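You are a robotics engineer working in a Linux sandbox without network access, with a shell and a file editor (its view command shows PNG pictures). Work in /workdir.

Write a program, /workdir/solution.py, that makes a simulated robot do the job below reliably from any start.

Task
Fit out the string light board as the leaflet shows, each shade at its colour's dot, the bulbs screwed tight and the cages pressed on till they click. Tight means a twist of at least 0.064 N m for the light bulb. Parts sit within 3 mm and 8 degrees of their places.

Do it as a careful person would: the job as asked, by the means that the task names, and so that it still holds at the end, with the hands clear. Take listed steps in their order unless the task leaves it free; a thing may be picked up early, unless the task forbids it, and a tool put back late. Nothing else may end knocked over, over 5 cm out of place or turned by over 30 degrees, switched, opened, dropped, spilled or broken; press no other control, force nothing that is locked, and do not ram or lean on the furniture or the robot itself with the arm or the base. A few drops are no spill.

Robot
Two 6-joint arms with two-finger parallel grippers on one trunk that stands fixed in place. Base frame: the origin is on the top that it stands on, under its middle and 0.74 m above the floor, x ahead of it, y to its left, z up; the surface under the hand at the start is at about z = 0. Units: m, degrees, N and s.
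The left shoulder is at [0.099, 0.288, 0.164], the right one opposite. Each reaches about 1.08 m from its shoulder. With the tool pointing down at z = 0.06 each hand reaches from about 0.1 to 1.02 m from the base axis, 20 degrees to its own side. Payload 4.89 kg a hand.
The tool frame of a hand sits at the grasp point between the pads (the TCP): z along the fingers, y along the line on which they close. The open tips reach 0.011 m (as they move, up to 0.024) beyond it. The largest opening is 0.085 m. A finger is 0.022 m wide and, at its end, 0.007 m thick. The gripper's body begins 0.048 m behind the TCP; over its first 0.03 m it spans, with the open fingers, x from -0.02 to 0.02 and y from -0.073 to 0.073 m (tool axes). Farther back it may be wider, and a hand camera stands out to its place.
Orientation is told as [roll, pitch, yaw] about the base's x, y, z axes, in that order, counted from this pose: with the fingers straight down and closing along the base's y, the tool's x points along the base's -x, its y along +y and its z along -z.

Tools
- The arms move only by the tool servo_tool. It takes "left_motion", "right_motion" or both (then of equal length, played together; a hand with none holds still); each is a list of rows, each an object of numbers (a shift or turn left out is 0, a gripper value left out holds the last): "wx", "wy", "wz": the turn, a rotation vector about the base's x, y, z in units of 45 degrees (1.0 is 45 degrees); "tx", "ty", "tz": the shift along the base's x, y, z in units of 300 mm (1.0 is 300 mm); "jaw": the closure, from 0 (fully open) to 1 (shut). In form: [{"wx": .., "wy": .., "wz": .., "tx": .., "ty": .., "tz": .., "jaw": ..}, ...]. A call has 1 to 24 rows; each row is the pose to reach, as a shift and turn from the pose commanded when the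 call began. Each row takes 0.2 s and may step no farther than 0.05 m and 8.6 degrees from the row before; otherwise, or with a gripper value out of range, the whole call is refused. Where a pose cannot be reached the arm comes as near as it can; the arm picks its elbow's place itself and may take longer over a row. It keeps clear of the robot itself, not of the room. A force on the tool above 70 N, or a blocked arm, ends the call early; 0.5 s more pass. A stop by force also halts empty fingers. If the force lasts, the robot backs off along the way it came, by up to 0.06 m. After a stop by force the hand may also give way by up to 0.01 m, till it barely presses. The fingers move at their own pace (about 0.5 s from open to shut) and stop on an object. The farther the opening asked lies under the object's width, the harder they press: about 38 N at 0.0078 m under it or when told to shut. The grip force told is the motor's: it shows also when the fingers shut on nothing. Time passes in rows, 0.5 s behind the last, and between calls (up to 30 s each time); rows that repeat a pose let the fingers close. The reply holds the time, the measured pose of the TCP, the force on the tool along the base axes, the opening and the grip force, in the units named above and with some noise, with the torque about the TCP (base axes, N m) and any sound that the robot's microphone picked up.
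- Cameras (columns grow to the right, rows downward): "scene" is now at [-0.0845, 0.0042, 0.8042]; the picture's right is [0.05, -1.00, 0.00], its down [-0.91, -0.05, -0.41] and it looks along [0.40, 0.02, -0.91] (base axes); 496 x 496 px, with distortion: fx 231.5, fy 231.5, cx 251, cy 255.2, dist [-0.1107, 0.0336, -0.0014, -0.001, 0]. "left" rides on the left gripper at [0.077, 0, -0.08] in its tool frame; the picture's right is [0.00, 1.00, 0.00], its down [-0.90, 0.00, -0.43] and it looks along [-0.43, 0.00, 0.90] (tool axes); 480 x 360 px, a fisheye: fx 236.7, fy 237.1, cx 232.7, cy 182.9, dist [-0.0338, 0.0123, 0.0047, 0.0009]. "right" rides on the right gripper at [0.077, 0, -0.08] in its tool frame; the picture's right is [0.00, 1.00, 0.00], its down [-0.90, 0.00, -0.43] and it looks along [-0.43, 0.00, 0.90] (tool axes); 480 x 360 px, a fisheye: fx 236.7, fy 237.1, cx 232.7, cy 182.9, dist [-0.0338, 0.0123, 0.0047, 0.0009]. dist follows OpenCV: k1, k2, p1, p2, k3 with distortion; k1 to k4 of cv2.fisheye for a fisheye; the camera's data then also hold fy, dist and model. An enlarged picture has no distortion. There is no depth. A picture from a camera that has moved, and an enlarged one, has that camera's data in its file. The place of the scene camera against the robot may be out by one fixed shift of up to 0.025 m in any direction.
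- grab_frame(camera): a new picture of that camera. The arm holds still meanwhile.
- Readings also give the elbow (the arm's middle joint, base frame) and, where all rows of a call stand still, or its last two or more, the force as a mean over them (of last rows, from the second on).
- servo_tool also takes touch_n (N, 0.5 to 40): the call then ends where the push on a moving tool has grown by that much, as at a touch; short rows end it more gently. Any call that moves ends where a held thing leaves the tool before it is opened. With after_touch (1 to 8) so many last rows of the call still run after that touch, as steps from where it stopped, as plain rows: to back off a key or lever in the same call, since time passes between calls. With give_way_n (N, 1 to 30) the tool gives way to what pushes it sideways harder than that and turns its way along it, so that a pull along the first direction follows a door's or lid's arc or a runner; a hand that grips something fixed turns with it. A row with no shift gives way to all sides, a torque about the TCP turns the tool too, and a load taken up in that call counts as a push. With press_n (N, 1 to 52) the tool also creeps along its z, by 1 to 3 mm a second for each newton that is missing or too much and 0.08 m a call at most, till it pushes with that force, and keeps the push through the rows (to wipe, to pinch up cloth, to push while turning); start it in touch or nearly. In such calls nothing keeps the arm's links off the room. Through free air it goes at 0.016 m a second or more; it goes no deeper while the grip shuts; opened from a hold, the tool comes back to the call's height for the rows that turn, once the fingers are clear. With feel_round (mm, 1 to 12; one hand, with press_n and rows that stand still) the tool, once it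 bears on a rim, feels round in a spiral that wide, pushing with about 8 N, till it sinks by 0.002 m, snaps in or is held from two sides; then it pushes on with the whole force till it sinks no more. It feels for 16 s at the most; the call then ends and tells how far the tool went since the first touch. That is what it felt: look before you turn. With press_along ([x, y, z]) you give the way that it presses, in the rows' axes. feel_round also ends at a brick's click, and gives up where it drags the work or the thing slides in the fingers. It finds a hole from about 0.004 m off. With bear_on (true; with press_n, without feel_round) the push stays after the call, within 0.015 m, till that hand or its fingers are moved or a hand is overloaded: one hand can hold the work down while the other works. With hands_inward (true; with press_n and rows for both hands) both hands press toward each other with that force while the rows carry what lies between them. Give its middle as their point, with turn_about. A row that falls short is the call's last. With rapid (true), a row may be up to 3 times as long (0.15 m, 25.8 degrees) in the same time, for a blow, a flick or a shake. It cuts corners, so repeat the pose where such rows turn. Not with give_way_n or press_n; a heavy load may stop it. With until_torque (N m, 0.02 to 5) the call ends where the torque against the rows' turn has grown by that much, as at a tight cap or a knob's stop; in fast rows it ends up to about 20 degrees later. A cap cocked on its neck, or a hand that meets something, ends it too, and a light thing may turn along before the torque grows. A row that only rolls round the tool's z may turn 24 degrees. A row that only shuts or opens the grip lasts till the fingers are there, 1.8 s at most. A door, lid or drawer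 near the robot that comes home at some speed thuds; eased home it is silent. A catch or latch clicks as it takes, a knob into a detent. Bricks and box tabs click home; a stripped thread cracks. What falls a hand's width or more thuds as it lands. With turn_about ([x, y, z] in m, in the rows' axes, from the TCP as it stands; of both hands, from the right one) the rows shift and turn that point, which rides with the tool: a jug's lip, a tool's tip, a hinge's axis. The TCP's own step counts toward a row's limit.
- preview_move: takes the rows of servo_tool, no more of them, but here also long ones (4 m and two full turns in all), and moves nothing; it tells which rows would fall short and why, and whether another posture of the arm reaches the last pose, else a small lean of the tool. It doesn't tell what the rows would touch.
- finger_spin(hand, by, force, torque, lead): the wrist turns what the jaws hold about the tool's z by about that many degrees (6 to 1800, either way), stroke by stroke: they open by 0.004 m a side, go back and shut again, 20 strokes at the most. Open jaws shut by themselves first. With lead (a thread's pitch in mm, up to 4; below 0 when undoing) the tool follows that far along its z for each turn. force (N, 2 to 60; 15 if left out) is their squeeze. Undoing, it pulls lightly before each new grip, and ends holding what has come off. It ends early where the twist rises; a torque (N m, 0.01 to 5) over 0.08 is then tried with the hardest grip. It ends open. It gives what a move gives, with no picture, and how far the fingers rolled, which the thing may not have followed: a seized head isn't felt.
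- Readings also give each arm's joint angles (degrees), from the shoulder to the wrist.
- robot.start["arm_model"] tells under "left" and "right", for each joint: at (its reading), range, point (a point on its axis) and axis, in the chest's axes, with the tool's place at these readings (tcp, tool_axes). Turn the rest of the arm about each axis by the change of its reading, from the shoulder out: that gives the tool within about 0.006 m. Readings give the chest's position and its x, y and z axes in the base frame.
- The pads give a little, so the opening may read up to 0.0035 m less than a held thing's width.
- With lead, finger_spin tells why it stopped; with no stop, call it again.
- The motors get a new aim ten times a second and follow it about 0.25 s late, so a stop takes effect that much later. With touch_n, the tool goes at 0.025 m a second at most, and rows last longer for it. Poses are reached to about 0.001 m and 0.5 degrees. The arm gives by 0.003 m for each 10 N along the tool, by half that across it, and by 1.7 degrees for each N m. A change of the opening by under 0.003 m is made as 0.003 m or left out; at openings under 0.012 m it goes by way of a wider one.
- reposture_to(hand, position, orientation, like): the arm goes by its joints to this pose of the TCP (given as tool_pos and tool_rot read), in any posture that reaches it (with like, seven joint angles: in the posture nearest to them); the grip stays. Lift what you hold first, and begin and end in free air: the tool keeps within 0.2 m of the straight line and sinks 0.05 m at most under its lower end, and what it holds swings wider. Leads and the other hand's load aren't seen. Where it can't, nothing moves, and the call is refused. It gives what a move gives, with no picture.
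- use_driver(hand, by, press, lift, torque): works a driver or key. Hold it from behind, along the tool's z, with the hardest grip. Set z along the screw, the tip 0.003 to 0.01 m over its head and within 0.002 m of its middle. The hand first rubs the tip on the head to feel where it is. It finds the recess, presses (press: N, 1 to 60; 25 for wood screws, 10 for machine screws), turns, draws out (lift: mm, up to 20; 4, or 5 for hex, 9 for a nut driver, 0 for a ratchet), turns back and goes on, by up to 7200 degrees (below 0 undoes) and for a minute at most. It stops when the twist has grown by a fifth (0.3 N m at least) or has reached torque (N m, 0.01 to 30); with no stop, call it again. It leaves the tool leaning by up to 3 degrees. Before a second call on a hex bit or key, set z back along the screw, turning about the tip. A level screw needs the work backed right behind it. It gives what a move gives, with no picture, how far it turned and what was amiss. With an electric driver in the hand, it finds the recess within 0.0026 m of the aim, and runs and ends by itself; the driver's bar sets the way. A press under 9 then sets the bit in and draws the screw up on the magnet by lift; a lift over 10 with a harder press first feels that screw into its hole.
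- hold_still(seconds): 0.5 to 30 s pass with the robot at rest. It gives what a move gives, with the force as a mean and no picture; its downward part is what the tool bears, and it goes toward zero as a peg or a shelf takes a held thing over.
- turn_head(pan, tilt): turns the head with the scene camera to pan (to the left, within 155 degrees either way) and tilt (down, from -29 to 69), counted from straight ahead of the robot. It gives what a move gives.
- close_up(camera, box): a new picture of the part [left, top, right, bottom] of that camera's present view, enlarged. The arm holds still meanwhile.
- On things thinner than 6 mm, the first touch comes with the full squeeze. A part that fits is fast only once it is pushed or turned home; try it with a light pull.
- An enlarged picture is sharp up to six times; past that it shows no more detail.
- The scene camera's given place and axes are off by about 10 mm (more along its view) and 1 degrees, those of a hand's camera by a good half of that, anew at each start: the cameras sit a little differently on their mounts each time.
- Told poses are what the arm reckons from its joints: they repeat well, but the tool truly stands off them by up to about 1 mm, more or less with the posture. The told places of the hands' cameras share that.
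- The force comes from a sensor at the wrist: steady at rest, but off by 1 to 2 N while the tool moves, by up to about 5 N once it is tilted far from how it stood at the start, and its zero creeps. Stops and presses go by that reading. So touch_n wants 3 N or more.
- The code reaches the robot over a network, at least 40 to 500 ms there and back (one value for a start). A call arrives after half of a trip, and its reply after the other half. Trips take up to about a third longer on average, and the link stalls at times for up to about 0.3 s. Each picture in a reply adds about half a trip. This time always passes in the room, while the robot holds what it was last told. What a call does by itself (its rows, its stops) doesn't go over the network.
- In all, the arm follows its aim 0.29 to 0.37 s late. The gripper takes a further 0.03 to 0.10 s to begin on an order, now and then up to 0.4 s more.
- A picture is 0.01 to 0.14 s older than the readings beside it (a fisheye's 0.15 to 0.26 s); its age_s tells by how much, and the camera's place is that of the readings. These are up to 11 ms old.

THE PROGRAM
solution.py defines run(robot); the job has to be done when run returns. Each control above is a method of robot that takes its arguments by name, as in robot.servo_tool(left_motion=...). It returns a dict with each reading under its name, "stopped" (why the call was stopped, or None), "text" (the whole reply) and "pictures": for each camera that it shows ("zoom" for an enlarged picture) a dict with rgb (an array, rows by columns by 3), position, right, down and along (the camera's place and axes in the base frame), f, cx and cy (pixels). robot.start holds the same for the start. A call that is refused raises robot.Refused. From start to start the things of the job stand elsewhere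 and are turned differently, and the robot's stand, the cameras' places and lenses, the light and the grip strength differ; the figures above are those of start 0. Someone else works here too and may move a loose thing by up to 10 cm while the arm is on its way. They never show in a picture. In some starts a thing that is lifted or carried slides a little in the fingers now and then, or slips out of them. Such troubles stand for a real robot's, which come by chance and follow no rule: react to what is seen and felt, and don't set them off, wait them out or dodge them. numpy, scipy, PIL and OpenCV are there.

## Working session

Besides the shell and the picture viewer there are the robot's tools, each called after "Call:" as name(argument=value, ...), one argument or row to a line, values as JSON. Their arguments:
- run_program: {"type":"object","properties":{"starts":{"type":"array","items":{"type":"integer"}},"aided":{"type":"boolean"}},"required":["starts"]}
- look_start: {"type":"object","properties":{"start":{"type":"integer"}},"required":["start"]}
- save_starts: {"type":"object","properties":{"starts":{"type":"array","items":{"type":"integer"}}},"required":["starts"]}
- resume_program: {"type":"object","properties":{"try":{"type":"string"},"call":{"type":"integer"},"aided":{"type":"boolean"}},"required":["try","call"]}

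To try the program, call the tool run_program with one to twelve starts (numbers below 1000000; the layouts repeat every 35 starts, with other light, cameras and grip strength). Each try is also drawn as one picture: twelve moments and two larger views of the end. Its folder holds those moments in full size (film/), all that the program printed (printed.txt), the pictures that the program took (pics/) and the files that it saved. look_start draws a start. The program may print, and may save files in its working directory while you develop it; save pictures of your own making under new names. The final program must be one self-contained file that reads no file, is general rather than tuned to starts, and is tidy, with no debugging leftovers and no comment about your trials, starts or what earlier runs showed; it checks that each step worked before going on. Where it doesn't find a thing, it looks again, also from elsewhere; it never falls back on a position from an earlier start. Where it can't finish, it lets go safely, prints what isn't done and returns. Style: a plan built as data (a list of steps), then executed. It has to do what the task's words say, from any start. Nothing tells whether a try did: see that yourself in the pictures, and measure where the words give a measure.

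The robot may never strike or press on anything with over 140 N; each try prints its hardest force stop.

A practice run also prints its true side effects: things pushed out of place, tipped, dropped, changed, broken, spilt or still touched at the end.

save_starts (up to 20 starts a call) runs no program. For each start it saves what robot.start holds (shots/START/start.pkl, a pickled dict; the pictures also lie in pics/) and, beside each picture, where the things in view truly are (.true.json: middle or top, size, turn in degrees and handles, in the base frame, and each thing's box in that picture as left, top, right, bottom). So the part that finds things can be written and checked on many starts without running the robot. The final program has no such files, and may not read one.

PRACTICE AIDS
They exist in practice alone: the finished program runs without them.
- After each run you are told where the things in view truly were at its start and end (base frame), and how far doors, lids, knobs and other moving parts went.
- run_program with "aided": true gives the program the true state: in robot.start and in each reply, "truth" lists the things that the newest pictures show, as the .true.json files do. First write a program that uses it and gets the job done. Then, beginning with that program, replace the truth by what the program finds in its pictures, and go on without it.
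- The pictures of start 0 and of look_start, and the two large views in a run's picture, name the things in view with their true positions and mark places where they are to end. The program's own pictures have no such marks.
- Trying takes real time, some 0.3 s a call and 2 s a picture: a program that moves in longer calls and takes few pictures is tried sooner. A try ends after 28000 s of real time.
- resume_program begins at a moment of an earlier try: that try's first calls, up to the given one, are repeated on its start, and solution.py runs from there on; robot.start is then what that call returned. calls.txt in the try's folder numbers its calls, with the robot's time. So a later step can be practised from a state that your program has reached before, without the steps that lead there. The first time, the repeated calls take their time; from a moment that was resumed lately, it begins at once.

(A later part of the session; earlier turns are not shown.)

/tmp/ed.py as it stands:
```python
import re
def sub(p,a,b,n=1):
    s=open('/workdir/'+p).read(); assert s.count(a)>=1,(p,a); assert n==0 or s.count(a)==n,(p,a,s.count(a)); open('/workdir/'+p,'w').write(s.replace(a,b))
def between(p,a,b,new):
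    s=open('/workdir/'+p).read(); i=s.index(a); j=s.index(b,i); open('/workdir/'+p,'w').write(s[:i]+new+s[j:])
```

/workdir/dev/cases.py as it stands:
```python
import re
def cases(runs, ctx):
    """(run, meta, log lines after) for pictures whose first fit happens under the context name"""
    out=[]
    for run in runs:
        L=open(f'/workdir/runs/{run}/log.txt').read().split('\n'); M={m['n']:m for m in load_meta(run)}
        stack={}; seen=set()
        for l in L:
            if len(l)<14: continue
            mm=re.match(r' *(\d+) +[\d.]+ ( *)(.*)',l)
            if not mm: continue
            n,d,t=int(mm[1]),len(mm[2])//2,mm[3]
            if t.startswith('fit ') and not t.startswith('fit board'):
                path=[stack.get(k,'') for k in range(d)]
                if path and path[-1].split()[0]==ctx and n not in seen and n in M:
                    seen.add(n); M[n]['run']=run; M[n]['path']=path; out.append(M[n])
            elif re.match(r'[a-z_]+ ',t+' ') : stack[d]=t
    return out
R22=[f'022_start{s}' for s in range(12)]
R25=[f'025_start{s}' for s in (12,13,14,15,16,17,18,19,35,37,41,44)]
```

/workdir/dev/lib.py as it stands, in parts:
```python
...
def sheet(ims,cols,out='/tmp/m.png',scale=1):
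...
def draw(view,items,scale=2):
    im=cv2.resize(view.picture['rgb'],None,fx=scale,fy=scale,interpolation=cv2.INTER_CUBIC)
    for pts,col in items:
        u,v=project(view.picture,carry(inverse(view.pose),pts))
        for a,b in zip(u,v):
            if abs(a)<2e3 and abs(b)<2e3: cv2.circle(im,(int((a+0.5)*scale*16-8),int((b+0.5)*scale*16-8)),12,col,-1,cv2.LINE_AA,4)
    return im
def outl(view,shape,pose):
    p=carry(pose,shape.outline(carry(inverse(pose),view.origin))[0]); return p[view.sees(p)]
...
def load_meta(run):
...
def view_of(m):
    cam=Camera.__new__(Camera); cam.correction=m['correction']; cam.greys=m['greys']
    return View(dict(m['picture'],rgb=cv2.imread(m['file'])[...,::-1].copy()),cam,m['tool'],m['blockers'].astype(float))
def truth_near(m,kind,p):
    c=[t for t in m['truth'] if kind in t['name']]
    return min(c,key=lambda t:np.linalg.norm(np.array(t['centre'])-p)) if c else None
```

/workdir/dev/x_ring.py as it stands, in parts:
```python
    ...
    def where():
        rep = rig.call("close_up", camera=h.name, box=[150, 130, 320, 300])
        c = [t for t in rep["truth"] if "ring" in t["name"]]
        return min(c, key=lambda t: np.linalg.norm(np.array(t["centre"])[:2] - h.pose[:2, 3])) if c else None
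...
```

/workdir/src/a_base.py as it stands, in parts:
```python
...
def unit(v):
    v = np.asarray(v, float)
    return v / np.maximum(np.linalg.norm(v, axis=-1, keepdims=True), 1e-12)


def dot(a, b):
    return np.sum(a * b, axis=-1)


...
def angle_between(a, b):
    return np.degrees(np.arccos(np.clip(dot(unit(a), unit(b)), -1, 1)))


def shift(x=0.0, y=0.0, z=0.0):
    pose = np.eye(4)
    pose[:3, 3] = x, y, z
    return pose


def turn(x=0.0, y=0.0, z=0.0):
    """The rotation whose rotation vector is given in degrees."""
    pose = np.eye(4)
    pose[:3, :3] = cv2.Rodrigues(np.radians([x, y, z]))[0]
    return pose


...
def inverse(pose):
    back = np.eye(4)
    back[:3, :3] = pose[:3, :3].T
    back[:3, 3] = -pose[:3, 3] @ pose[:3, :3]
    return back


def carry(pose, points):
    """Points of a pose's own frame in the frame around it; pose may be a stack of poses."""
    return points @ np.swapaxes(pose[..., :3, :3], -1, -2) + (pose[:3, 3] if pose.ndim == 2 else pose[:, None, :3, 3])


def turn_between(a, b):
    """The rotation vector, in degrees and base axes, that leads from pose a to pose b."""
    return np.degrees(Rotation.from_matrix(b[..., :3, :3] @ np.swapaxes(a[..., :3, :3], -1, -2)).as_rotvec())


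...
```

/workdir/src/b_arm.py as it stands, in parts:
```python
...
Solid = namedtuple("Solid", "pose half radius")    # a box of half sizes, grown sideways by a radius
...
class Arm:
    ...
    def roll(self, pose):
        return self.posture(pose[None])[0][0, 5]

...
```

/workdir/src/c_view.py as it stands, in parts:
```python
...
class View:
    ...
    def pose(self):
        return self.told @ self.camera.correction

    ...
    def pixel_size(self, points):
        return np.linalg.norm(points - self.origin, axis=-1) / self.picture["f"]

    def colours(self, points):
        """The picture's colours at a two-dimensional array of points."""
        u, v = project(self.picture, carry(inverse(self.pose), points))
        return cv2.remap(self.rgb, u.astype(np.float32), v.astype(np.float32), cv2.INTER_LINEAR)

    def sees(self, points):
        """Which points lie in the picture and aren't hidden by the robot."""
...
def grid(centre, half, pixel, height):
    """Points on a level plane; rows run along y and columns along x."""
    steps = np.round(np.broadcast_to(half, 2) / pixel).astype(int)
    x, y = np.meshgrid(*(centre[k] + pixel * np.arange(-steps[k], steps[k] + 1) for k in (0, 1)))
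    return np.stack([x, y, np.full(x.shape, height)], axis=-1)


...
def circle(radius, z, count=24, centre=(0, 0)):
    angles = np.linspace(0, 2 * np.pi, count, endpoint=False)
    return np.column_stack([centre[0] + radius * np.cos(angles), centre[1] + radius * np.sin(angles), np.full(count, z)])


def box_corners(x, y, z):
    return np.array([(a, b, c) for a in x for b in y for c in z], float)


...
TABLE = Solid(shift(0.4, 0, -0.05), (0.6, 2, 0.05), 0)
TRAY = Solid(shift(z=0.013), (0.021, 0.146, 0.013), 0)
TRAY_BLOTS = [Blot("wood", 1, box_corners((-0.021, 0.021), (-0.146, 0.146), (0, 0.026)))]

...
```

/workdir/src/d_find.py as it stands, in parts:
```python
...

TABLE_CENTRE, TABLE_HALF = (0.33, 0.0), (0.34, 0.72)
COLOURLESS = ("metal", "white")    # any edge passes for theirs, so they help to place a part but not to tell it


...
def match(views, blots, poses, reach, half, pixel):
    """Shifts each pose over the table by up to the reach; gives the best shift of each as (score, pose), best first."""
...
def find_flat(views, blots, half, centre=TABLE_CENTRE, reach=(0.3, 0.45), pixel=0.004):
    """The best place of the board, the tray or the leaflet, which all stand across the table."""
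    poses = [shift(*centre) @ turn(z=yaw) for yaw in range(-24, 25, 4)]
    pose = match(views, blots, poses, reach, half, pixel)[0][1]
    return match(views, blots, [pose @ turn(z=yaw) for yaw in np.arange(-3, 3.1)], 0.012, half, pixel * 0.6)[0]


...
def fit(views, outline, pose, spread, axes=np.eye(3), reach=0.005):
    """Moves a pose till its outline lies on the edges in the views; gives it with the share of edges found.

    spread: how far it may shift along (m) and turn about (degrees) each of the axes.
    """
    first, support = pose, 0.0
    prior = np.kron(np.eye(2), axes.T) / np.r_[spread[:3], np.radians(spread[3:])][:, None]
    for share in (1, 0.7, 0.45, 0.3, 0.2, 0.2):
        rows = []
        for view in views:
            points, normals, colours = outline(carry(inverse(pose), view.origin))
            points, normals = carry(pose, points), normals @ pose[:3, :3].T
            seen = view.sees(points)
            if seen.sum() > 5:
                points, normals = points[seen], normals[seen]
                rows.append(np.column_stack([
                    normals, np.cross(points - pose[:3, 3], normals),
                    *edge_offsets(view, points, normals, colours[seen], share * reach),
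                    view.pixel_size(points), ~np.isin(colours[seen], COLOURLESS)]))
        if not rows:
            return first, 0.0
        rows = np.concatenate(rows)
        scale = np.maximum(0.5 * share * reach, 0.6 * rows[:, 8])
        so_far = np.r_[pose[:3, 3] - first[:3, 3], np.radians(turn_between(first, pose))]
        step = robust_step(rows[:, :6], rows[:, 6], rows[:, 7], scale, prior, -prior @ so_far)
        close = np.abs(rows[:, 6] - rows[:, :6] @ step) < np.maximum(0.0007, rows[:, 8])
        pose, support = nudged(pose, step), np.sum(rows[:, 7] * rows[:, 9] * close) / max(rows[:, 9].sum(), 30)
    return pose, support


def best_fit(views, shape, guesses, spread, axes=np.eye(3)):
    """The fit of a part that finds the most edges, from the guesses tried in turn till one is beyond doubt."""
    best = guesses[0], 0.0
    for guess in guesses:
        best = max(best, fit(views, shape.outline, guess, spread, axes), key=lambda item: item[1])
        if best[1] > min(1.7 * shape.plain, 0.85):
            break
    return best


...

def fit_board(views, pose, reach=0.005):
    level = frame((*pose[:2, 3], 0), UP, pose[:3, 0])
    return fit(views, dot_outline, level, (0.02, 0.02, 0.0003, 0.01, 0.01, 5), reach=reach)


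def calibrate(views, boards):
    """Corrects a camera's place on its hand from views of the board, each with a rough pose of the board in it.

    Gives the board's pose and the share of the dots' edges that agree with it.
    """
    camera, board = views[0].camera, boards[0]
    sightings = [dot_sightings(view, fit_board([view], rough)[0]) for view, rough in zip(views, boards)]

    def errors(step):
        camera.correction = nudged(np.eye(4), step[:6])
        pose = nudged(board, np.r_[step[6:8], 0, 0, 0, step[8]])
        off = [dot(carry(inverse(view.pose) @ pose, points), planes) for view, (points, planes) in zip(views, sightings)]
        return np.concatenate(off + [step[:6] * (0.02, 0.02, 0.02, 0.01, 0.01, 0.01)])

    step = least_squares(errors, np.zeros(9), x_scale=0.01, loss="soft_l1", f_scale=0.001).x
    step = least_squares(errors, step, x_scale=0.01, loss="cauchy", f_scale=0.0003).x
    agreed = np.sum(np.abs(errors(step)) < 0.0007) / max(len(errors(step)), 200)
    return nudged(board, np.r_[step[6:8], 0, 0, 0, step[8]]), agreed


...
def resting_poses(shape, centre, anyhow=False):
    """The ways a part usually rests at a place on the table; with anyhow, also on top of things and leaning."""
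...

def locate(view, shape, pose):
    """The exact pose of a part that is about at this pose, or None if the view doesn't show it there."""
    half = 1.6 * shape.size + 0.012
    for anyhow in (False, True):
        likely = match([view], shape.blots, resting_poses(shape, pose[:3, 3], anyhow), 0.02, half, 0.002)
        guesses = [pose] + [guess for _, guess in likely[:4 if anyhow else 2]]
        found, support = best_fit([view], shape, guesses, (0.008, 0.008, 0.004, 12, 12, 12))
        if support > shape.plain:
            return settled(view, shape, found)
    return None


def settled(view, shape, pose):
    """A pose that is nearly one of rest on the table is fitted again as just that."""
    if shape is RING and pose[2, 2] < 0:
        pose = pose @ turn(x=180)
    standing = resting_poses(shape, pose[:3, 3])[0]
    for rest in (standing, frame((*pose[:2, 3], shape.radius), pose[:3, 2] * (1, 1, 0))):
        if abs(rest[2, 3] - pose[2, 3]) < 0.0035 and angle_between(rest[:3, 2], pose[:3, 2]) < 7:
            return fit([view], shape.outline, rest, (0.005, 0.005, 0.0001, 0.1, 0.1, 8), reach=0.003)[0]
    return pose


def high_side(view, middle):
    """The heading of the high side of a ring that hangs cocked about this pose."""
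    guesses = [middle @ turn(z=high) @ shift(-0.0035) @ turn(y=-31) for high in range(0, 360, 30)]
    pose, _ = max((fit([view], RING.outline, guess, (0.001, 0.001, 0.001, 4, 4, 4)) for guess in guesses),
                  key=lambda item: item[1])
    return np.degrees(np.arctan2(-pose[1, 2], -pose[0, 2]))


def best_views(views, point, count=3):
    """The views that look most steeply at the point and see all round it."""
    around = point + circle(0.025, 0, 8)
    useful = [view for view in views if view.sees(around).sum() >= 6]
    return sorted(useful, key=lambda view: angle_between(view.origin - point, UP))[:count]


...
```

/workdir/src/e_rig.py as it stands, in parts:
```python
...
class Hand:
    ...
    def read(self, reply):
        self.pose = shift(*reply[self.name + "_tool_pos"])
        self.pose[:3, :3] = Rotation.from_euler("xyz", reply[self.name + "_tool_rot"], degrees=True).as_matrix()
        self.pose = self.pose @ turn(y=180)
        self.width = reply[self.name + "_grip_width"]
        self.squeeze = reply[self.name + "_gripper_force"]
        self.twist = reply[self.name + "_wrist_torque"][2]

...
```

```bash
cd /workdir && cp -r src /tmp/src_025 && cat > /tmp/e1.py <<'P'
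exec(open('/tmp/ed.py').read())
# ---- finding
sub('src/d_find.py','''COLOURLESS = ("metal", "white")    # any edge passes for theirs, so they help to place a part but not to tell it''',
'''COLOURLESS = ("metal", "white")    # any edge passes for theirs, so they count less in telling a part''')
sub('src/d_find.py','''view.pixel_size(points), ~np.isin(colours[seen], COLOURLESS)]))''','''view.pixel_size(points), np.where(np.isin(colours[seen], COLOURLESS), CW, 1)]))''')
sub('src/d_find.py','''TABLE_CENTRE, TABLE_HALF = (0.33, 0.0), (0.34, 0.72)
''','''TABLE_CENTRE, TABLE_HALF = (0.33, 0.0), (0.34, 0.72)
CW = 0.3
''')
between('src/d_find.py','def locate(view, shape, pose):','def settled(','''def locate(view, shape, pose):
    """The exact pose of a part that is about at this pose, or None if the view doesn't show it there."""
    half, reach, spread = 1.6 * shape.size + 0.012, 0.02 if shape.flat else 0.032, (0.008, 0.008, 0.004, 12, 12, 12)
    for anyhow in (False, True):
        rests = resting_poses(shape, pose[:3, 3], anyhow)
        likely = [guess for _, guess in match([view], shape.blots, rests, reach, half, 0.002)]
        found, support = best_fit([view], shape, [pose] + likely[:4 if anyhow else 2], spread)
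        end_for_end = [guess for guess in likely if dot(guess[:3, 2], found[:3, 2]) < -0.9]
        if end_for_end:
            found, support = max((found, support), best_fit([view], shape, end_for_end[:2], spread), key=by_support)
        if support > shape.plain:
            return settled(view, shape, found)
    return None


''')
sub('src/d_find.py','''def best_fit(views''','''def by_support(fitted):
    return fitted[1]


def best_fit(views''')
sub('src/d_find.py','''spread, axes), key=lambda item: item[1])''','''spread, axes), key=by_support)''')
sub('src/d_find.py','''for guess in guesses),
                  key=lambda item: item[1])''','''for guess in guesses),
                  key=by_support)''')
sub('src/d_find.py','''def fit_board(views''','''def tray_outline(eye):
    """The edges of the tray between a face that looks to the eye and one that doesn't."""
    half, middle, edges = np.array(TRAY.half), TRAY.pose[:3, 3], []
    for along, a, b in (np.roll(np.eye(3), k, axis=0) for k in range(3)):
        for one, two in ((a, b), (a, -b), (-a, b), (-a, -b)):
            centre = middle + half * (one + two)
            if dot(eye - centre, one) * dot(eye - centre, two) < 0:
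                edges += [(centre + k * along, along, one + two) for k in np.arange(-half @ along, half @ along, 0.002)]
    points, tangents, outward = np.swapaxes(edges, 0, 1)
    normals = unit(np.cross(tangents, points - eye))
    return points, normals * np.sign(dot(normals, outward))[:, None], np.full(len(points), "wood")


def fit_board(views''')
P
python3 /tmp/e1.py && cat > /tmp/t1.py <<'P'
exec(open('/workdir/dev/lib.py').read()); exec(open('/workdir/dev/cases.py').read())
import time
C=[m for m in cases(R22+R25,'sight_part') if m['fits'][0][0] in('bulb','cage')]
print(len(C))
t=C[0]['truth'][0]; print(t)
out=[]
for m in C:
    name,guess,r=m['fits'][0]; sh=BYNAME[name]
    t=truth_near(m,name,r[0][:3,3])
    lying=abs(guess[2,2])<0.9
    if name=='bulb' and not lying: 
        if np.random.rand()>0.15: continue
    if name=='cage' and np.random.rand()>0.4: continue
    v=view_of(m); t0=time.process_time(); p=locate(v,sh,guess); dt=time.process_time()-t0
    # also from a reversed prior
    rev=guess@turn(x=180) if lying else guess
    if name=='bulb' and lying: rev=rev@shift(z=-0.029)
    q=locate(v,sh,rev) if lying else p
    e=lambda p: 'None' if p is None else np.round((p[:3,3]-np.array(t['centre']))*1e3,1) if t else '?'
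    agree = p is not None and q is not None and angle_between(p[:3,2],q[:3,2])<10
    bad = p is None or t is None or np.linalg.norm(p[:3,3]-t['centre'])>0.004 or not agree
    out.append(bad)
    if bad or (name=='bulb' and lying): print(m['run'],m['n'],name,'lying' if lying else 'up',e(p),e(q),'agree' if agree else 'DIFF',f'{dt:.1f}s')
print(sum(out),len(out))
P
timeout 560 python3 /tmp/t1.py | cut -c1-200 | tail -70
```

```text
022_start5 175 bulb lying None None DIFF 0.4s
022_start5 205 bulb lying None None DIFF 0.4s
022_start5 382 cage up [181.8 -81.1  13. ] [181.8 -81.1  13. ] agree 0.1s
022_start6 244 bulb lying None None DIFF 0.4s
022_start6 317 bulb lying None None DIFF 0.4s
022_start7 303 cage up None None DIFF 0.3s
022_start7 332 cage up [  16.9 -598.    13. ] [  16.9 -598.    13. ] agree 0.1s
022_start10 329 cage lying [  -5.  -600.1    0.4] [  -5.  -600.1    0.4] agree 0.1s
022_start11 280 cage lying [ 111.4 -626.4    0.4] [ 111.4 -626.4    0.4] agree 0.1s
025_start12 473 bulb lying [  89.4 -181.9  -61.4] [  89.4 -181.9  -61.4] agree 0.2s
025_start12 548 bulb lying [-0.4  0.2 -0.4] [-0.4  0.2 -0.4] agree 0.2s
025_start12 554 bulb lying [-0.7  0.  -0.4] [-0.7  0.  -0.4] agree 0.2s
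025_start12 560 bulb lying [-0.6  0.3 -0.4] [-0.6  0.3 -0.4] agree 0.2s
025_start12 566 bulb lying [-0.7  0.1 -0.4] [-0.7  0.1 -0.4] agree 0.2s
025_start12 572 bulb lying [-0.5  0.2 -0.4] [-0.5  0.2 -0.4] agree 0.2s
025_start12 578 bulb lying [-0.6  0.1 -0.4] [-0.6  0.1 -0.4] agree 0.2s
025_start12 584 bulb lying [-0.6  0.1 -0.4] [-0.6  0.1 -0.4] agree 0.2s
025_start12 590 bulb lying [-0.5  0.3 -0.4] [-0.5  0.3 -0.4] agree 0.2s
025_start13 315 bulb up [  -5.4 -114.9   -0. ] [  -5.4 -114.9   -0. ] agree 0.1s
025_start13 566 cage up [ -7.8 -77.9  13. ] [ -7.8 -77.9  13. ] agree 0.1s
025_start13 681 cage lying [  -2.7 -271.   -69.6] [  -2.7 -271.   -69.6] agree 0.1s
025_start14 546 cage up [ 126.4 -561.8   13. ] [ 126.4 -561.8   13. ] agree 0.1s
025_start15 456 bulb lying [ 0.3 -1.1 -0.4] [ 0.3 -1.1 -0.4] agree 0.2s
025_start15 540 bulb lying [ 107.3 -120.7  -61.4] [ 107.3 -120.7  -61.4] agree 0.2s
025_start15 615 cage up [ 40.9 -79.7  13. ] [ 40.9 -79.7  13. ] agree 0.1s
025_start15 700 cage lying [ -20.1 -413.   -69.6] [ -20.1 -413.   -69.6] agree 0.1s
025_start16 496 bulb lying [ 106.8 -222.8  -61.4] [ 106.8 -222.8  -61.4] agree 0.2s
025_start16 693 cage lying [   8.  -333.9  -69.6] [   8.  -333.9  -69.6] agree 0.1s
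025_start17 342 bulb up [  0.4 -60.1  -0. ] [  0.4 -60.1  -0. ] agree 0.1s
025_start17 474 bulb lying [-0.3 -1.6  0.5] [-0.3 -1.6  0.5] agree 0.2s
025_start17 476 bulb lying [-0.1 -1.5  0.6] [-0.1 -1.5  0.6] agree 0.2s
025_start17 485 bulb lying [-1.2 -0.7  0.6] [-1.2 -0.7  0.6] agree 0.2s
025_start17 491 bulb lying [-1.2 -0.8  0.6] [-1.2 -0.8  0.6] agree 0.2s
025_start17 497 bulb lying [-1.1 -1.   0.6] [-1.1 -1.   0.6] agree 0.2s
025_start17 503 bulb lying [-1.3 -1.1  0.6] [-1.3 -1.1  0.6] agree 0.2s
025_start17 509 bulb lying [-1.4 -1.1  0.6] [-1.4 -1.1  0.6] agree 0.2s
025_start17 515 bulb lying [-1.1 -0.8  0.6] [-1.1 -0.8  0.6] agree 0.2s
025_start17 521 bulb lying [-1.3 -0.8  0.6] [-1.3 -0.8  0.6] agree 0.2s
025_start17 529 bulb lying [-1.3 -0.9  0.6] [-1.3 -0.9  0.6] agree 0.2s
025_start17 535 bulb lying [-1.2 -1.   0.6] [-1.2 -1.   0.6] agree 0.2s
025_start17 541 bulb lying [-1.4 -0.8  0.6] [-1.4 -0.8  0.6] agree 0.2s
025_start17 547 bulb lying [-1.3 -1.   0.6] [-1.3 -1.   0.6] agree 0.2s
025_start17 553 bulb lying [-1.3 -0.9  0.6] [-1.3 -0.9  0.6] agree 0.2s
025_start17 559 bulb lying [-1.4 -0.8  0.6] [-1.4 -0.8  0.6] agree 0.2s
025_start17 565 bulb lying [-1.4 -0.8  0.6] [-1.4 -0.8  0.6] agree 0.2s
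025_start18 559 bulb lying [  29.3 -252.1  -61.4] [  29.3 -252.1  -61.4] agree 0.2s
025_start18 680 cage lying [ -44.  -706.5    0.4] [ -44.  -706.5    0.4] agree 0.1s
025_start19 332 bulb up [  3.6 -58.5  -0. ] [  3.6 -58.5  -0. ] agree 0.1s
025_start19 519 bulb lying [  99.5 -136.6  -61.5] [  99.5 -136.6  -61.5] agree 0.2s
025_start19 525 bulb lying [  99.4 -136.5  -61.5] [  99.4 -136.5  -61.5] agree 0.2s
025_start19 531 bulb lying [  99.4 -136.7  -61.5] [  99.4 -136.7  -61.5] agree 0.2s
025_start19 537 bulb lying [  99.4 -136.6  -61.5] [  99.4 -136.6  -61.5] agree 0.2s
025_start19 543 bulb lying [  99.5 -136.3  -61.5] [  99.5 -136.3  -61.5] agree 0.2s
025_start19 549 bulb lying [  99.3 -136.7  -61.5] [  99.3 -136.7  -61.5] agree 0.2s
025_start19 555 bulb lying [  99.5 -136.6  -61.5] [  99.5 -136.6  -61.5] agree 0.2s
025_start19 561 bulb lying [  99.4 -136.6  -61.5] [  99.4 -136.6  -61.5] agree 0.2s
025_start19 589 cage up [110.7  10.5 -57. ] [110.7  10.5 -57. ] agree 0.1s
025_start19 613 cage lying [  93.4 -492.2  -69.6] [  93.4 -492.2  -69.6] agree 0.1s
025_start35 678 cage lying [ 106.2 -435.   -69.6] [ 106.2 -435.   -69.6] agree 0.1s
025_start35 741 cage lying [ -16.1 -509.4  -69.6] [ -16.1 -509.4  -69.6] agree 0.1s
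025_start37 502 bulb lying [-1.4  1.3 -0.4] [-1.4  1.3 -0.4] agree 0.2s
025_start37 583 cage up [ 192.8 -554.4    0. ] [ 192.8 -554.4    0. ] agree 0.1s
025_start41 452 bulb lying [-0.6  1.1 -0.4] [-0.5  1.2 -0.4] agree 0.2s
025_start41 454 bulb lying [-0.8  0.7 -0.4] [-0.7  0.7 -0.4] agree 0.2s
025_start41 537 bulb lying [-0.4  0.   1. ] [-0.4  0.   1. ] agree 0.1s
025_start41 539 bulb lying [-0.8  0.3  0.9] [-0.7  0.3  1.5] agree 0.1s
025_start41 607 cage lying [ -25.  -636.3    0.4] [ -25.  -636.3    0.4] agree 0.1s
025_start41 738 cage lying [213.7 147.2 -69.6] [213.7 147.2 -69.6] agree 0.1s
025_start44 552 bulb lying [-1.9 -0.1 -0.4] [-1.9 -0.1 -0.4] agree 0.2s
40 88
```

```bash
cd /workdir && cat > /tmp/t2.py <<'P'
exec(open('/workdir/dev/lib.py').read()); exec(open('/workdir/dev/cases.py').read())
import io
class _U(pickle.Unpickler):
    def persistent_load(s,i):
        return (BYNAME[i[1]] if i[0]=='shape' else None if i[0]=='robot' else globals()[i[1]] if i[0]=='cls' else getattr(Job,i[1]) if i[0]=='act' else np.zeros(i[1],np.uint8))
def job_at(run,k): return _U(io.BytesIO(pickle.load(open(f'/workdir/runs/{run}/meta.pkl','rb'))['states'][k][1])).load()
ims=[]
for run,n in (('025_start19',519),('025_start12',548),('025_start17',474),('025_start12',473),('025_start41',452),('025_start17',342)):
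    m=[m for m in load_meta(run) if m['n']==n][0]; v=view_of(m); name,guess,r=m['fits'][0]; sh=BYNAME[name]
    job=job_at(run,16); T=job.bench.tray
    p=locate(v,sh,guess)
    T2,s=fit([v],tray_outline,T,(0.004,0.004,0.0001,0.01,0.01,2),reach=0.006)
    tt=[t for mm in load_meta(run) for t in mm['truth'] if 'holder' in t['name']]
    print(run,n,f'sup{s:.2f}',(T2[:2,3]-T[:2,3])*1e3,turn_between(T,T2)[2].round(2),'truth err before/after',(T[:2,3]-tt[-1]['centre'][:2])*1e3,(T2[:2,3]-tt[-1]['centre'][:2])*1e3)
    o=lambda T:(lambda P:P[v.sees(P)])(carry(T,tray_outline(carry(inverse(T),v.origin))[0]))
    ims.append(draw(v,[(outl(v,sh,p),(0,255,255)),(o(T),(255,0,0)),(o(T2),(0,255,0))],1))
sheet(ims,3)
P
python3 /tmp/t2.py
```

```text
Traceback (most recent call last):
  File "/tmp/t2.py", line 14, in <module>
    print(run,n,f'sup{s:.2f}',(T2[:2,3]-T[:2,3])*1e3,turn_between(T,T2)[2].round(2),'truth err before/after',(T[:2,3]-tt[-1]['centre'][:2])*1e3,(T2[:2,3]-tt[-1]['centre'][:2])*1e3)
                                                                                                                      ~~^^^^
IndexError: list index out of range
```

View /tmp/m.png

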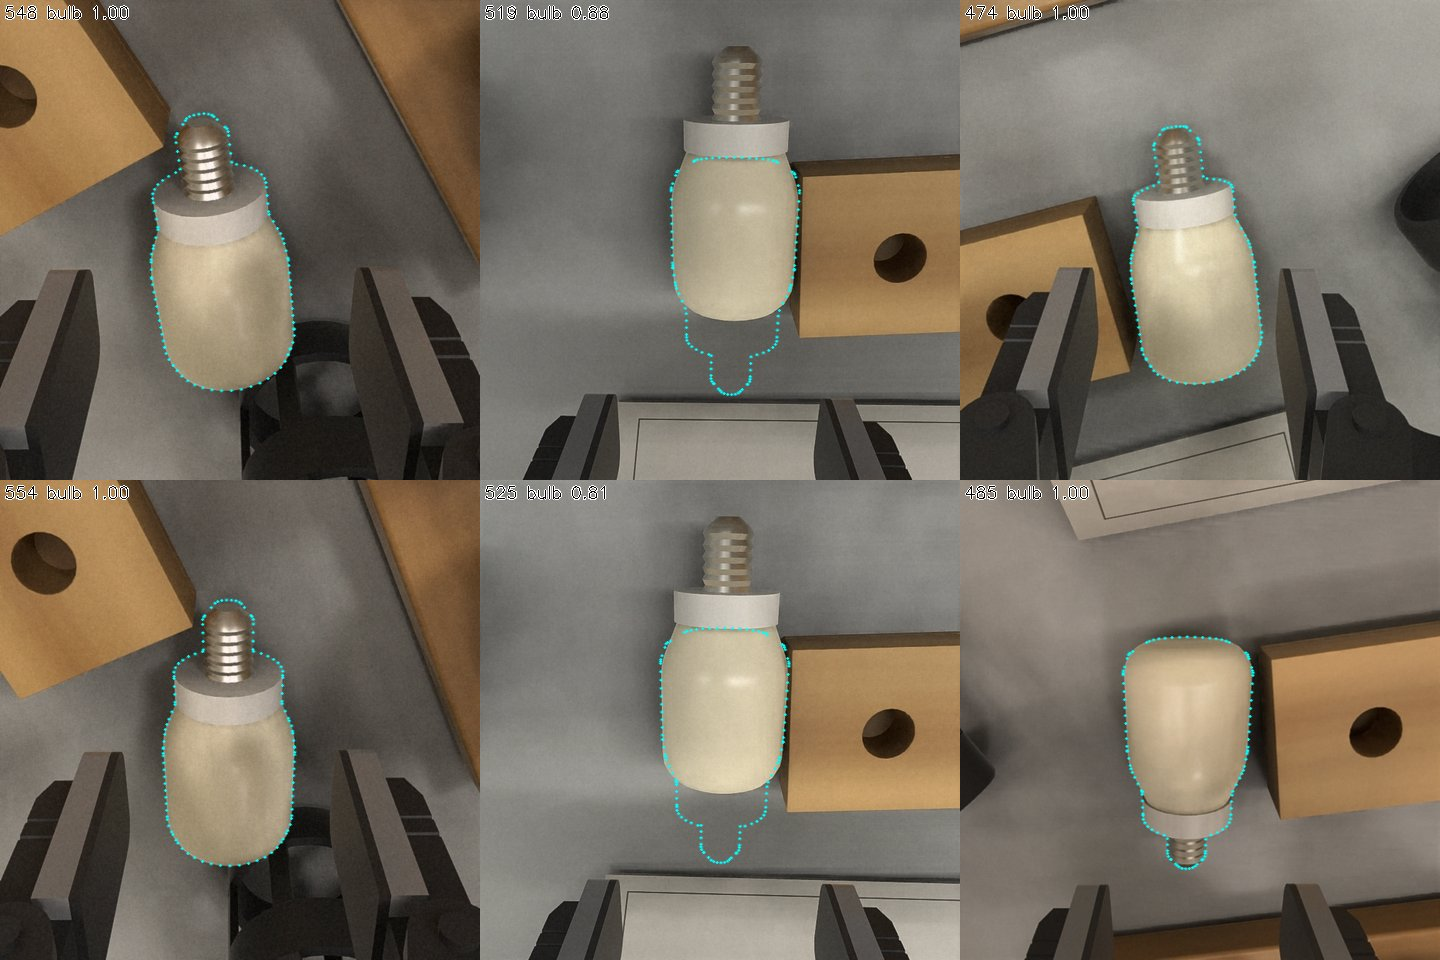

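```bash
cd /workdir && python3 - <<'P'
s=open('/tmp/t2.py').read()
s=s.replace(",'truth err before/after',(T[:2,3]-tt[-1]['centre'][:2])*1e3,(T2[:2,3]-tt[-1]['centre'][:2])*1e3)",")")
open('/tmp/t2.py','w').write(s)
a=s.index('import io'); b=s.index('ims=[]')
open('/workdir/dev/cases.py','a').write(s[a:b])
P
python3 /tmp/t2.py
```

```text
025_start19 519 sup0.31 [1.6496 0.0498] 0.73
025_start12 548 sup0.94 [-0.027   1.5028] 0.02
025_start17 474 sup0.68 [ 2.7301 -0.9821] -0.6
025_start12 473 sup0.87 [-0.9656  3.8138] -0.04
025_start41 452 sup1.00 [-0.5856  0.584 ] 1.44
025_start17 342 sup0.34 [3.8562 2.0732] -0.09
```

View /tmp/m.png

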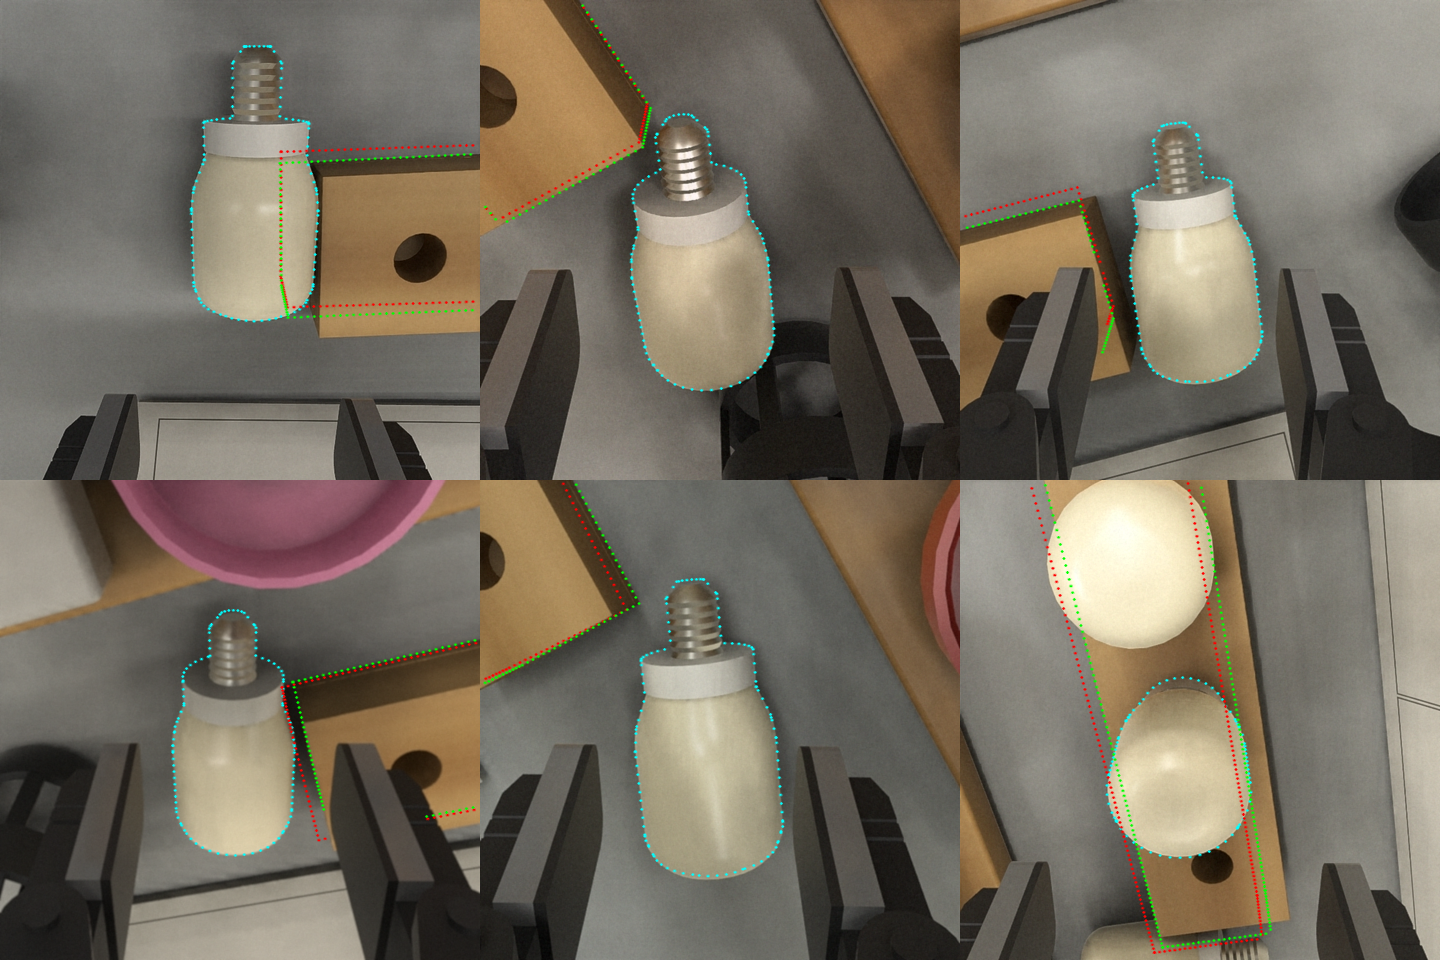

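```bash
cd /workdir && python3 - <<'P'
import json,glob
for s in (0,5,12,17,19):
    for f in sorted(glob.glob(f'shots/{s}/pics/*.true.json')):
        T=json.load(open(f)); T=T if isinstance(T,list) else T.get('things',T)
        t=[t for t in T if 'holder' in t['name']]
        if t: print(s,{k:v for k,v in t[0].items() if k!='box'}); break
P
grep -h -i holder runs/025_start1[279]/*.txt | head -5 | cut -c1-300; ls runs/025_start12
```

```text
calls.txt
film
film.png
log.txt
meta.pkl
ov
pics
printed.txt
solution.py
```

```bash
cd /workdir && grep -l -i "holder" shots/*/pics/*.true.json | head -3; python3 - <<'P'
import json,glob,collections
c=collections.Counter()
for f in glob.glob('/workdir/shots/*/pics/*.true.json'):
    T=json.load(open(f))
    for t in (T if isinstance(T,list) else T.get('things',[])): c[t['name']]+=1
print(c)
P
```

```text
Counter({'sealing ring': 300, 'light bulb': 180, 'bulb cage': 129, 'light board': 60, 'red shade': 60, 'yellow shade': 60, 'green shade': 57, 'pink shade': 57, 'blue shade': 57})
```

```bash
cd /workdir && cat > /tmp/t3.py <<'P'
exec(open('/workdir/dev/lib.py').read()); exec(open('/workdir/dev/cases.py').read())
# fit tray size from calibrated whole views + close-ups
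ims=[]
for run in ('025_start19','025_start17','025_start12'):
    M=load_meta(run); job=job_at(run,0); T=job.bench.tray
    cor={h.name:h.camera.correction for h in job.rig.hands}
    V=[]
    for m in M[:30]:
        if m['picture'].get('model')=='fisheye':
            m['correction']=cor[m['hand']]; V.append(view_of(m))
    V=best_views(V,T[:3,3],4)
    for v in V[:2]:
        pts=grid(T[:2,3],(0.05,0.17),0.0006,0.026); im=np.clip(v.colours(pts)*0.6,0,1)
        im=(im*255).astype(np.uint8)
        for c in carry(T,box_corners((-0.021,0.021),(-0.146,0.146),(0.026,))):
            cv2.circle(im,tuple(((c[:2]-pts[0,0,:2])/0.0006).astype(int)),2,(255,0,0),-1)
        ims.append(im)
sheet(ims,6,scale=1.4)
P
python3 /tmp/t3.py
```

```text
(no output)
```

View /tmp/m.png

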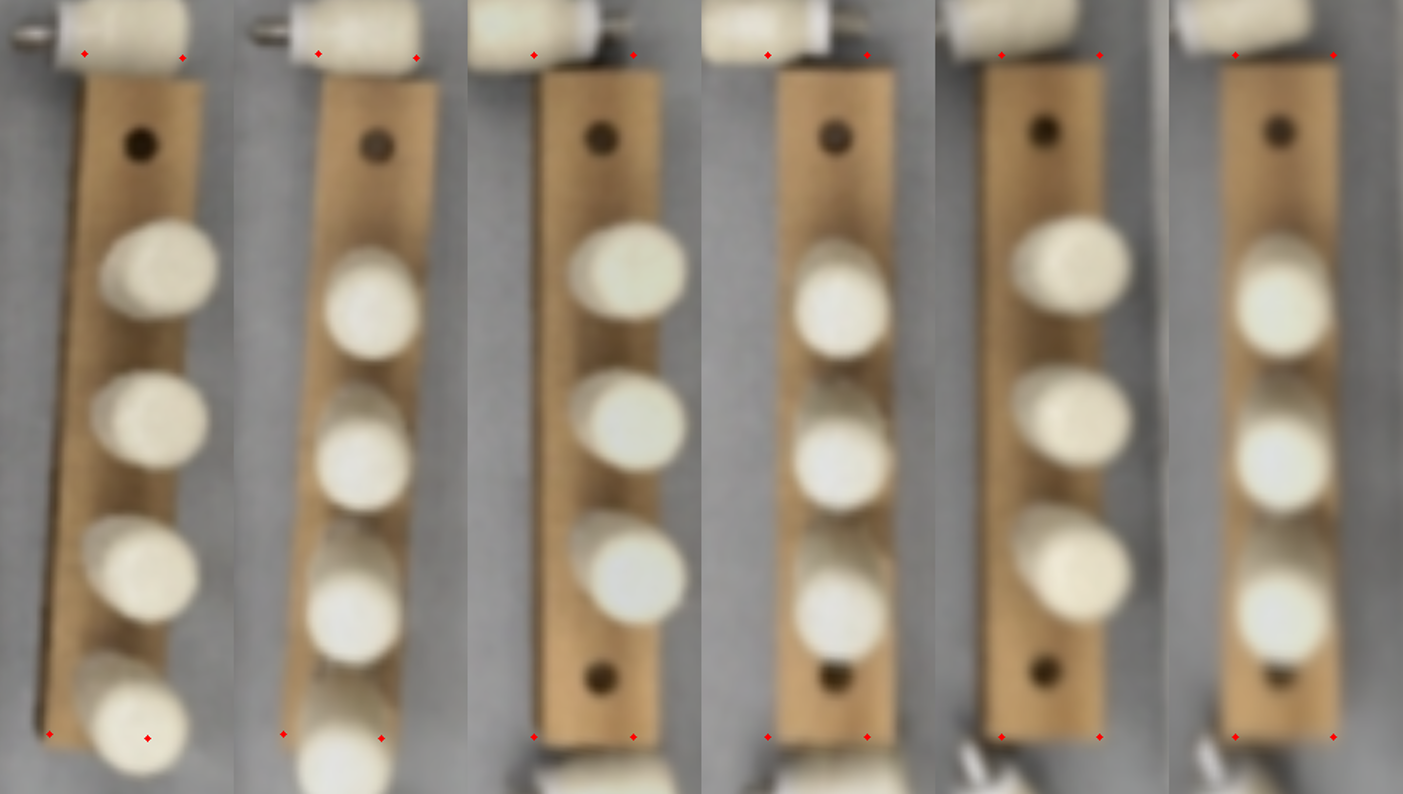

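```bash
cd /workdir && cat > /tmp/e2.py <<'P'
exec(open('/tmp/ed.py').read())
sub('src/c_view.py','TRAY = Solid(shift(z=0.013), (0.021, 0.146, 0.013), 0)','TRAY = Solid(shift(z=0.013), (0.025, 0.145, 0.013), 0)')
sub('src/c_view.py','box_corners((-0.021, 0.021), (-0.146, 0.146), (0, 0.026))','box_corners((-0.025, 0.025), (-0.145, 0.145), (0, 0.026))')
sub('src/d_find.py','CW = 0.3\n','')
sub('src/d_find.py','COLOURLESS), CW, 1)','COLOURLESS), 0.3, 1)')
sub('src/d_find.py','''def calibrate(views''','''def fit_tray(views, pose, reach):
    """The tray's pose as the views show it, if they show enough of it."""
    seen, support = fit(views, tray_outline, pose, (reach, reach, 0.0001, 0.01, 0.01, 2), reach=reach)
    return seen if support > 0.4 else pose


def calibrate(views''')
P
python3 /tmp/e2.py; cat > /tmp/t3.py <<'P'
exec(open('/workdir/dev/lib.py').read()); exec(open('/workdir/dev/cases.py').read())
ims=[]
for run in R25:
    M=load_meta(run); job=job_at(run,0); B=job.bench.board
    cor={h.name:h.camera.correction for h in job.rig.hands}
    V=[];U=[]
    for m in M[:12]:
        if m['picture'].get('model')=='fisheye':
            U.append(view_of(dict(m,correction=np.eye(4)))); V.append(view_of(dict(m,correction=cor[m['hand']])))
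    T=find_flat(best_views(U,B[:3,3]+(0.1,0,0),4),TRAY_BLOTS,(0.11,0.17),B[:2,3]+(0.13,0),(0.07,0.2))[1]
    V=best_views(V,T[:3,3],4)
    T2,s=fit(V,tray_outline,T,(0.012,0.012,0.0001,0.01,0.01,2),reach=0.012)
    res=[]
    for m in cases([run],'sight_part'):
        if m['fits'][0][0]=='bulb':
            T3,s3=fit([view_of(m)],tray_outline,T2,(0.004,0.004,0.0001,0.01,0.01,2),reach=0.004)
            p=m['fits'][0][1][:3,3]; loc=carry(inverse(T2),p)*(1,1,0)
            res.append(f'{s3:.2f}({",".join(f"{x:.1f}" for x in (carry(T3,loc)-carry(T2,loc))[:2]*1e3)})')
    print(run,f'sup{s:.2f}',((T2[:2,3]-T[:2,3])*1e3).round(1),turn_between(T,T2)[2].round(2),*res[:6])
    pts=grid(T2[:2,3],(0.05,0.17),0.0006,0.026); im=(np.clip(V[0].colours(pts)*0.6,0,1)*255).astype(np.uint8)
    for c in carry(T2,box_corners((-0.025,0.025),(-0.145,0.145),(0.026,))): cv2.circle(im,tuple(((c[:2]-pts[0,0,:2])/0.0006).astype(int)),2,(255,0,0),-1)
    ims.append(im)
sheet(ims,12,scale=0.75)
P
python3 /tmp/t3.py
```

```text
025_start12 sup0.74 [-5.  -5.7] -0.09 0.65(2.6,0.7) 0.77(1.6,0.0) 0.85(0.9,0.0) 0.98(1.6,1.1) 1.00(2.1,0.9) 1.00(1.7,0.7)
025_start13 sup0.61 [ 4.2 -0.6] 0.52 0.65(0.7,-0.4) 0.72(0.3,0.6) 0.77(0.8,0.9) 0.76(0.5,-0.0) 0.86(0.6,1.1)
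025_start14 sup0.68 [3.8 1.3] -0.24 0.66(1.4,-1.1) 0.70(1.5,-1.2) 0.97(1.0,0.2) 0.86(1.0,-0.1)
025_start15 sup0.84 [4.2 1.1] 0.85 0.73(1.5,-0.0) 0.86(1.6,-0.0) 0.86(1.8,-0.0) 0.56(1.3,-0.7) 0.99(1.5,2.1)
025_start16 sup0.81 [4.3 4.3] 0.03 0.63(0.9,0.1) 0.85(0.6,0.4) 0.88(1.0,0.1) 0.86(1.6,0.7) 0.00(0.0,0.0)
025_start17 sup0.75 [-3.8  3. ] 1.09 0.81(-0.7,2.1) 0.84(0.2,1.3) 0.86(1.3,0.0) 0.98(1.0,1.3) 0.97(1.3,1.3) 0.97(-0.8,1.7)
025_start18 sup0.67 [-2.4  3.7] -0.22 0.76(1.2,-0.0) 0.85(1.5,-0.1) 0.75(0.5,0.1) 0.84(1.2,0.4) 0.00(0.0,0.0)
025_start19 sup0.73 [-2.7  7.4] -0.38 0.77(1.4,1.4) 0.84(1.0,-0.3) 0.82(0.8,0.1) 0.86(1.2,0.1) 0.94(1.6,1.8) 0.83(1.5,1.8)
025_start35 sup0.63 [3.8 3.8] 0.04 0.74(1.2,-0.0) 0.86(0.7,-0.5) 0.85(0.8,-0.0) 0.71(0.4,-0.0) 0.84(0.6,0.7)
025_start37 sup0.79 [-3.8 -4.4] -0.36 0.62(0.6,0.0) 0.77(1.2,0.3) 0.76(0.6,0.0) 0.86(1.2,0.0) 0.92(0.4,0.1)
025_start41 sup0.83 [-2.9 -0.6] 1.39 0.86(1.4,-0.0) 0.67(0.4,0.7) 0.86(0.0,-0.0) 0.98(1.1,1.5) 1.00(0.8,1.5) 1.00(0.1,-0.2)
025_start44 sup0.70 [-2.  -2.1] -0.74 0.85(-0.4,1.2) 0.81(-0.3,0.0) 0.80(-0.8,-0.0) 0.86(-1.1,0.0) 0.97(-0.3,0.5)
```

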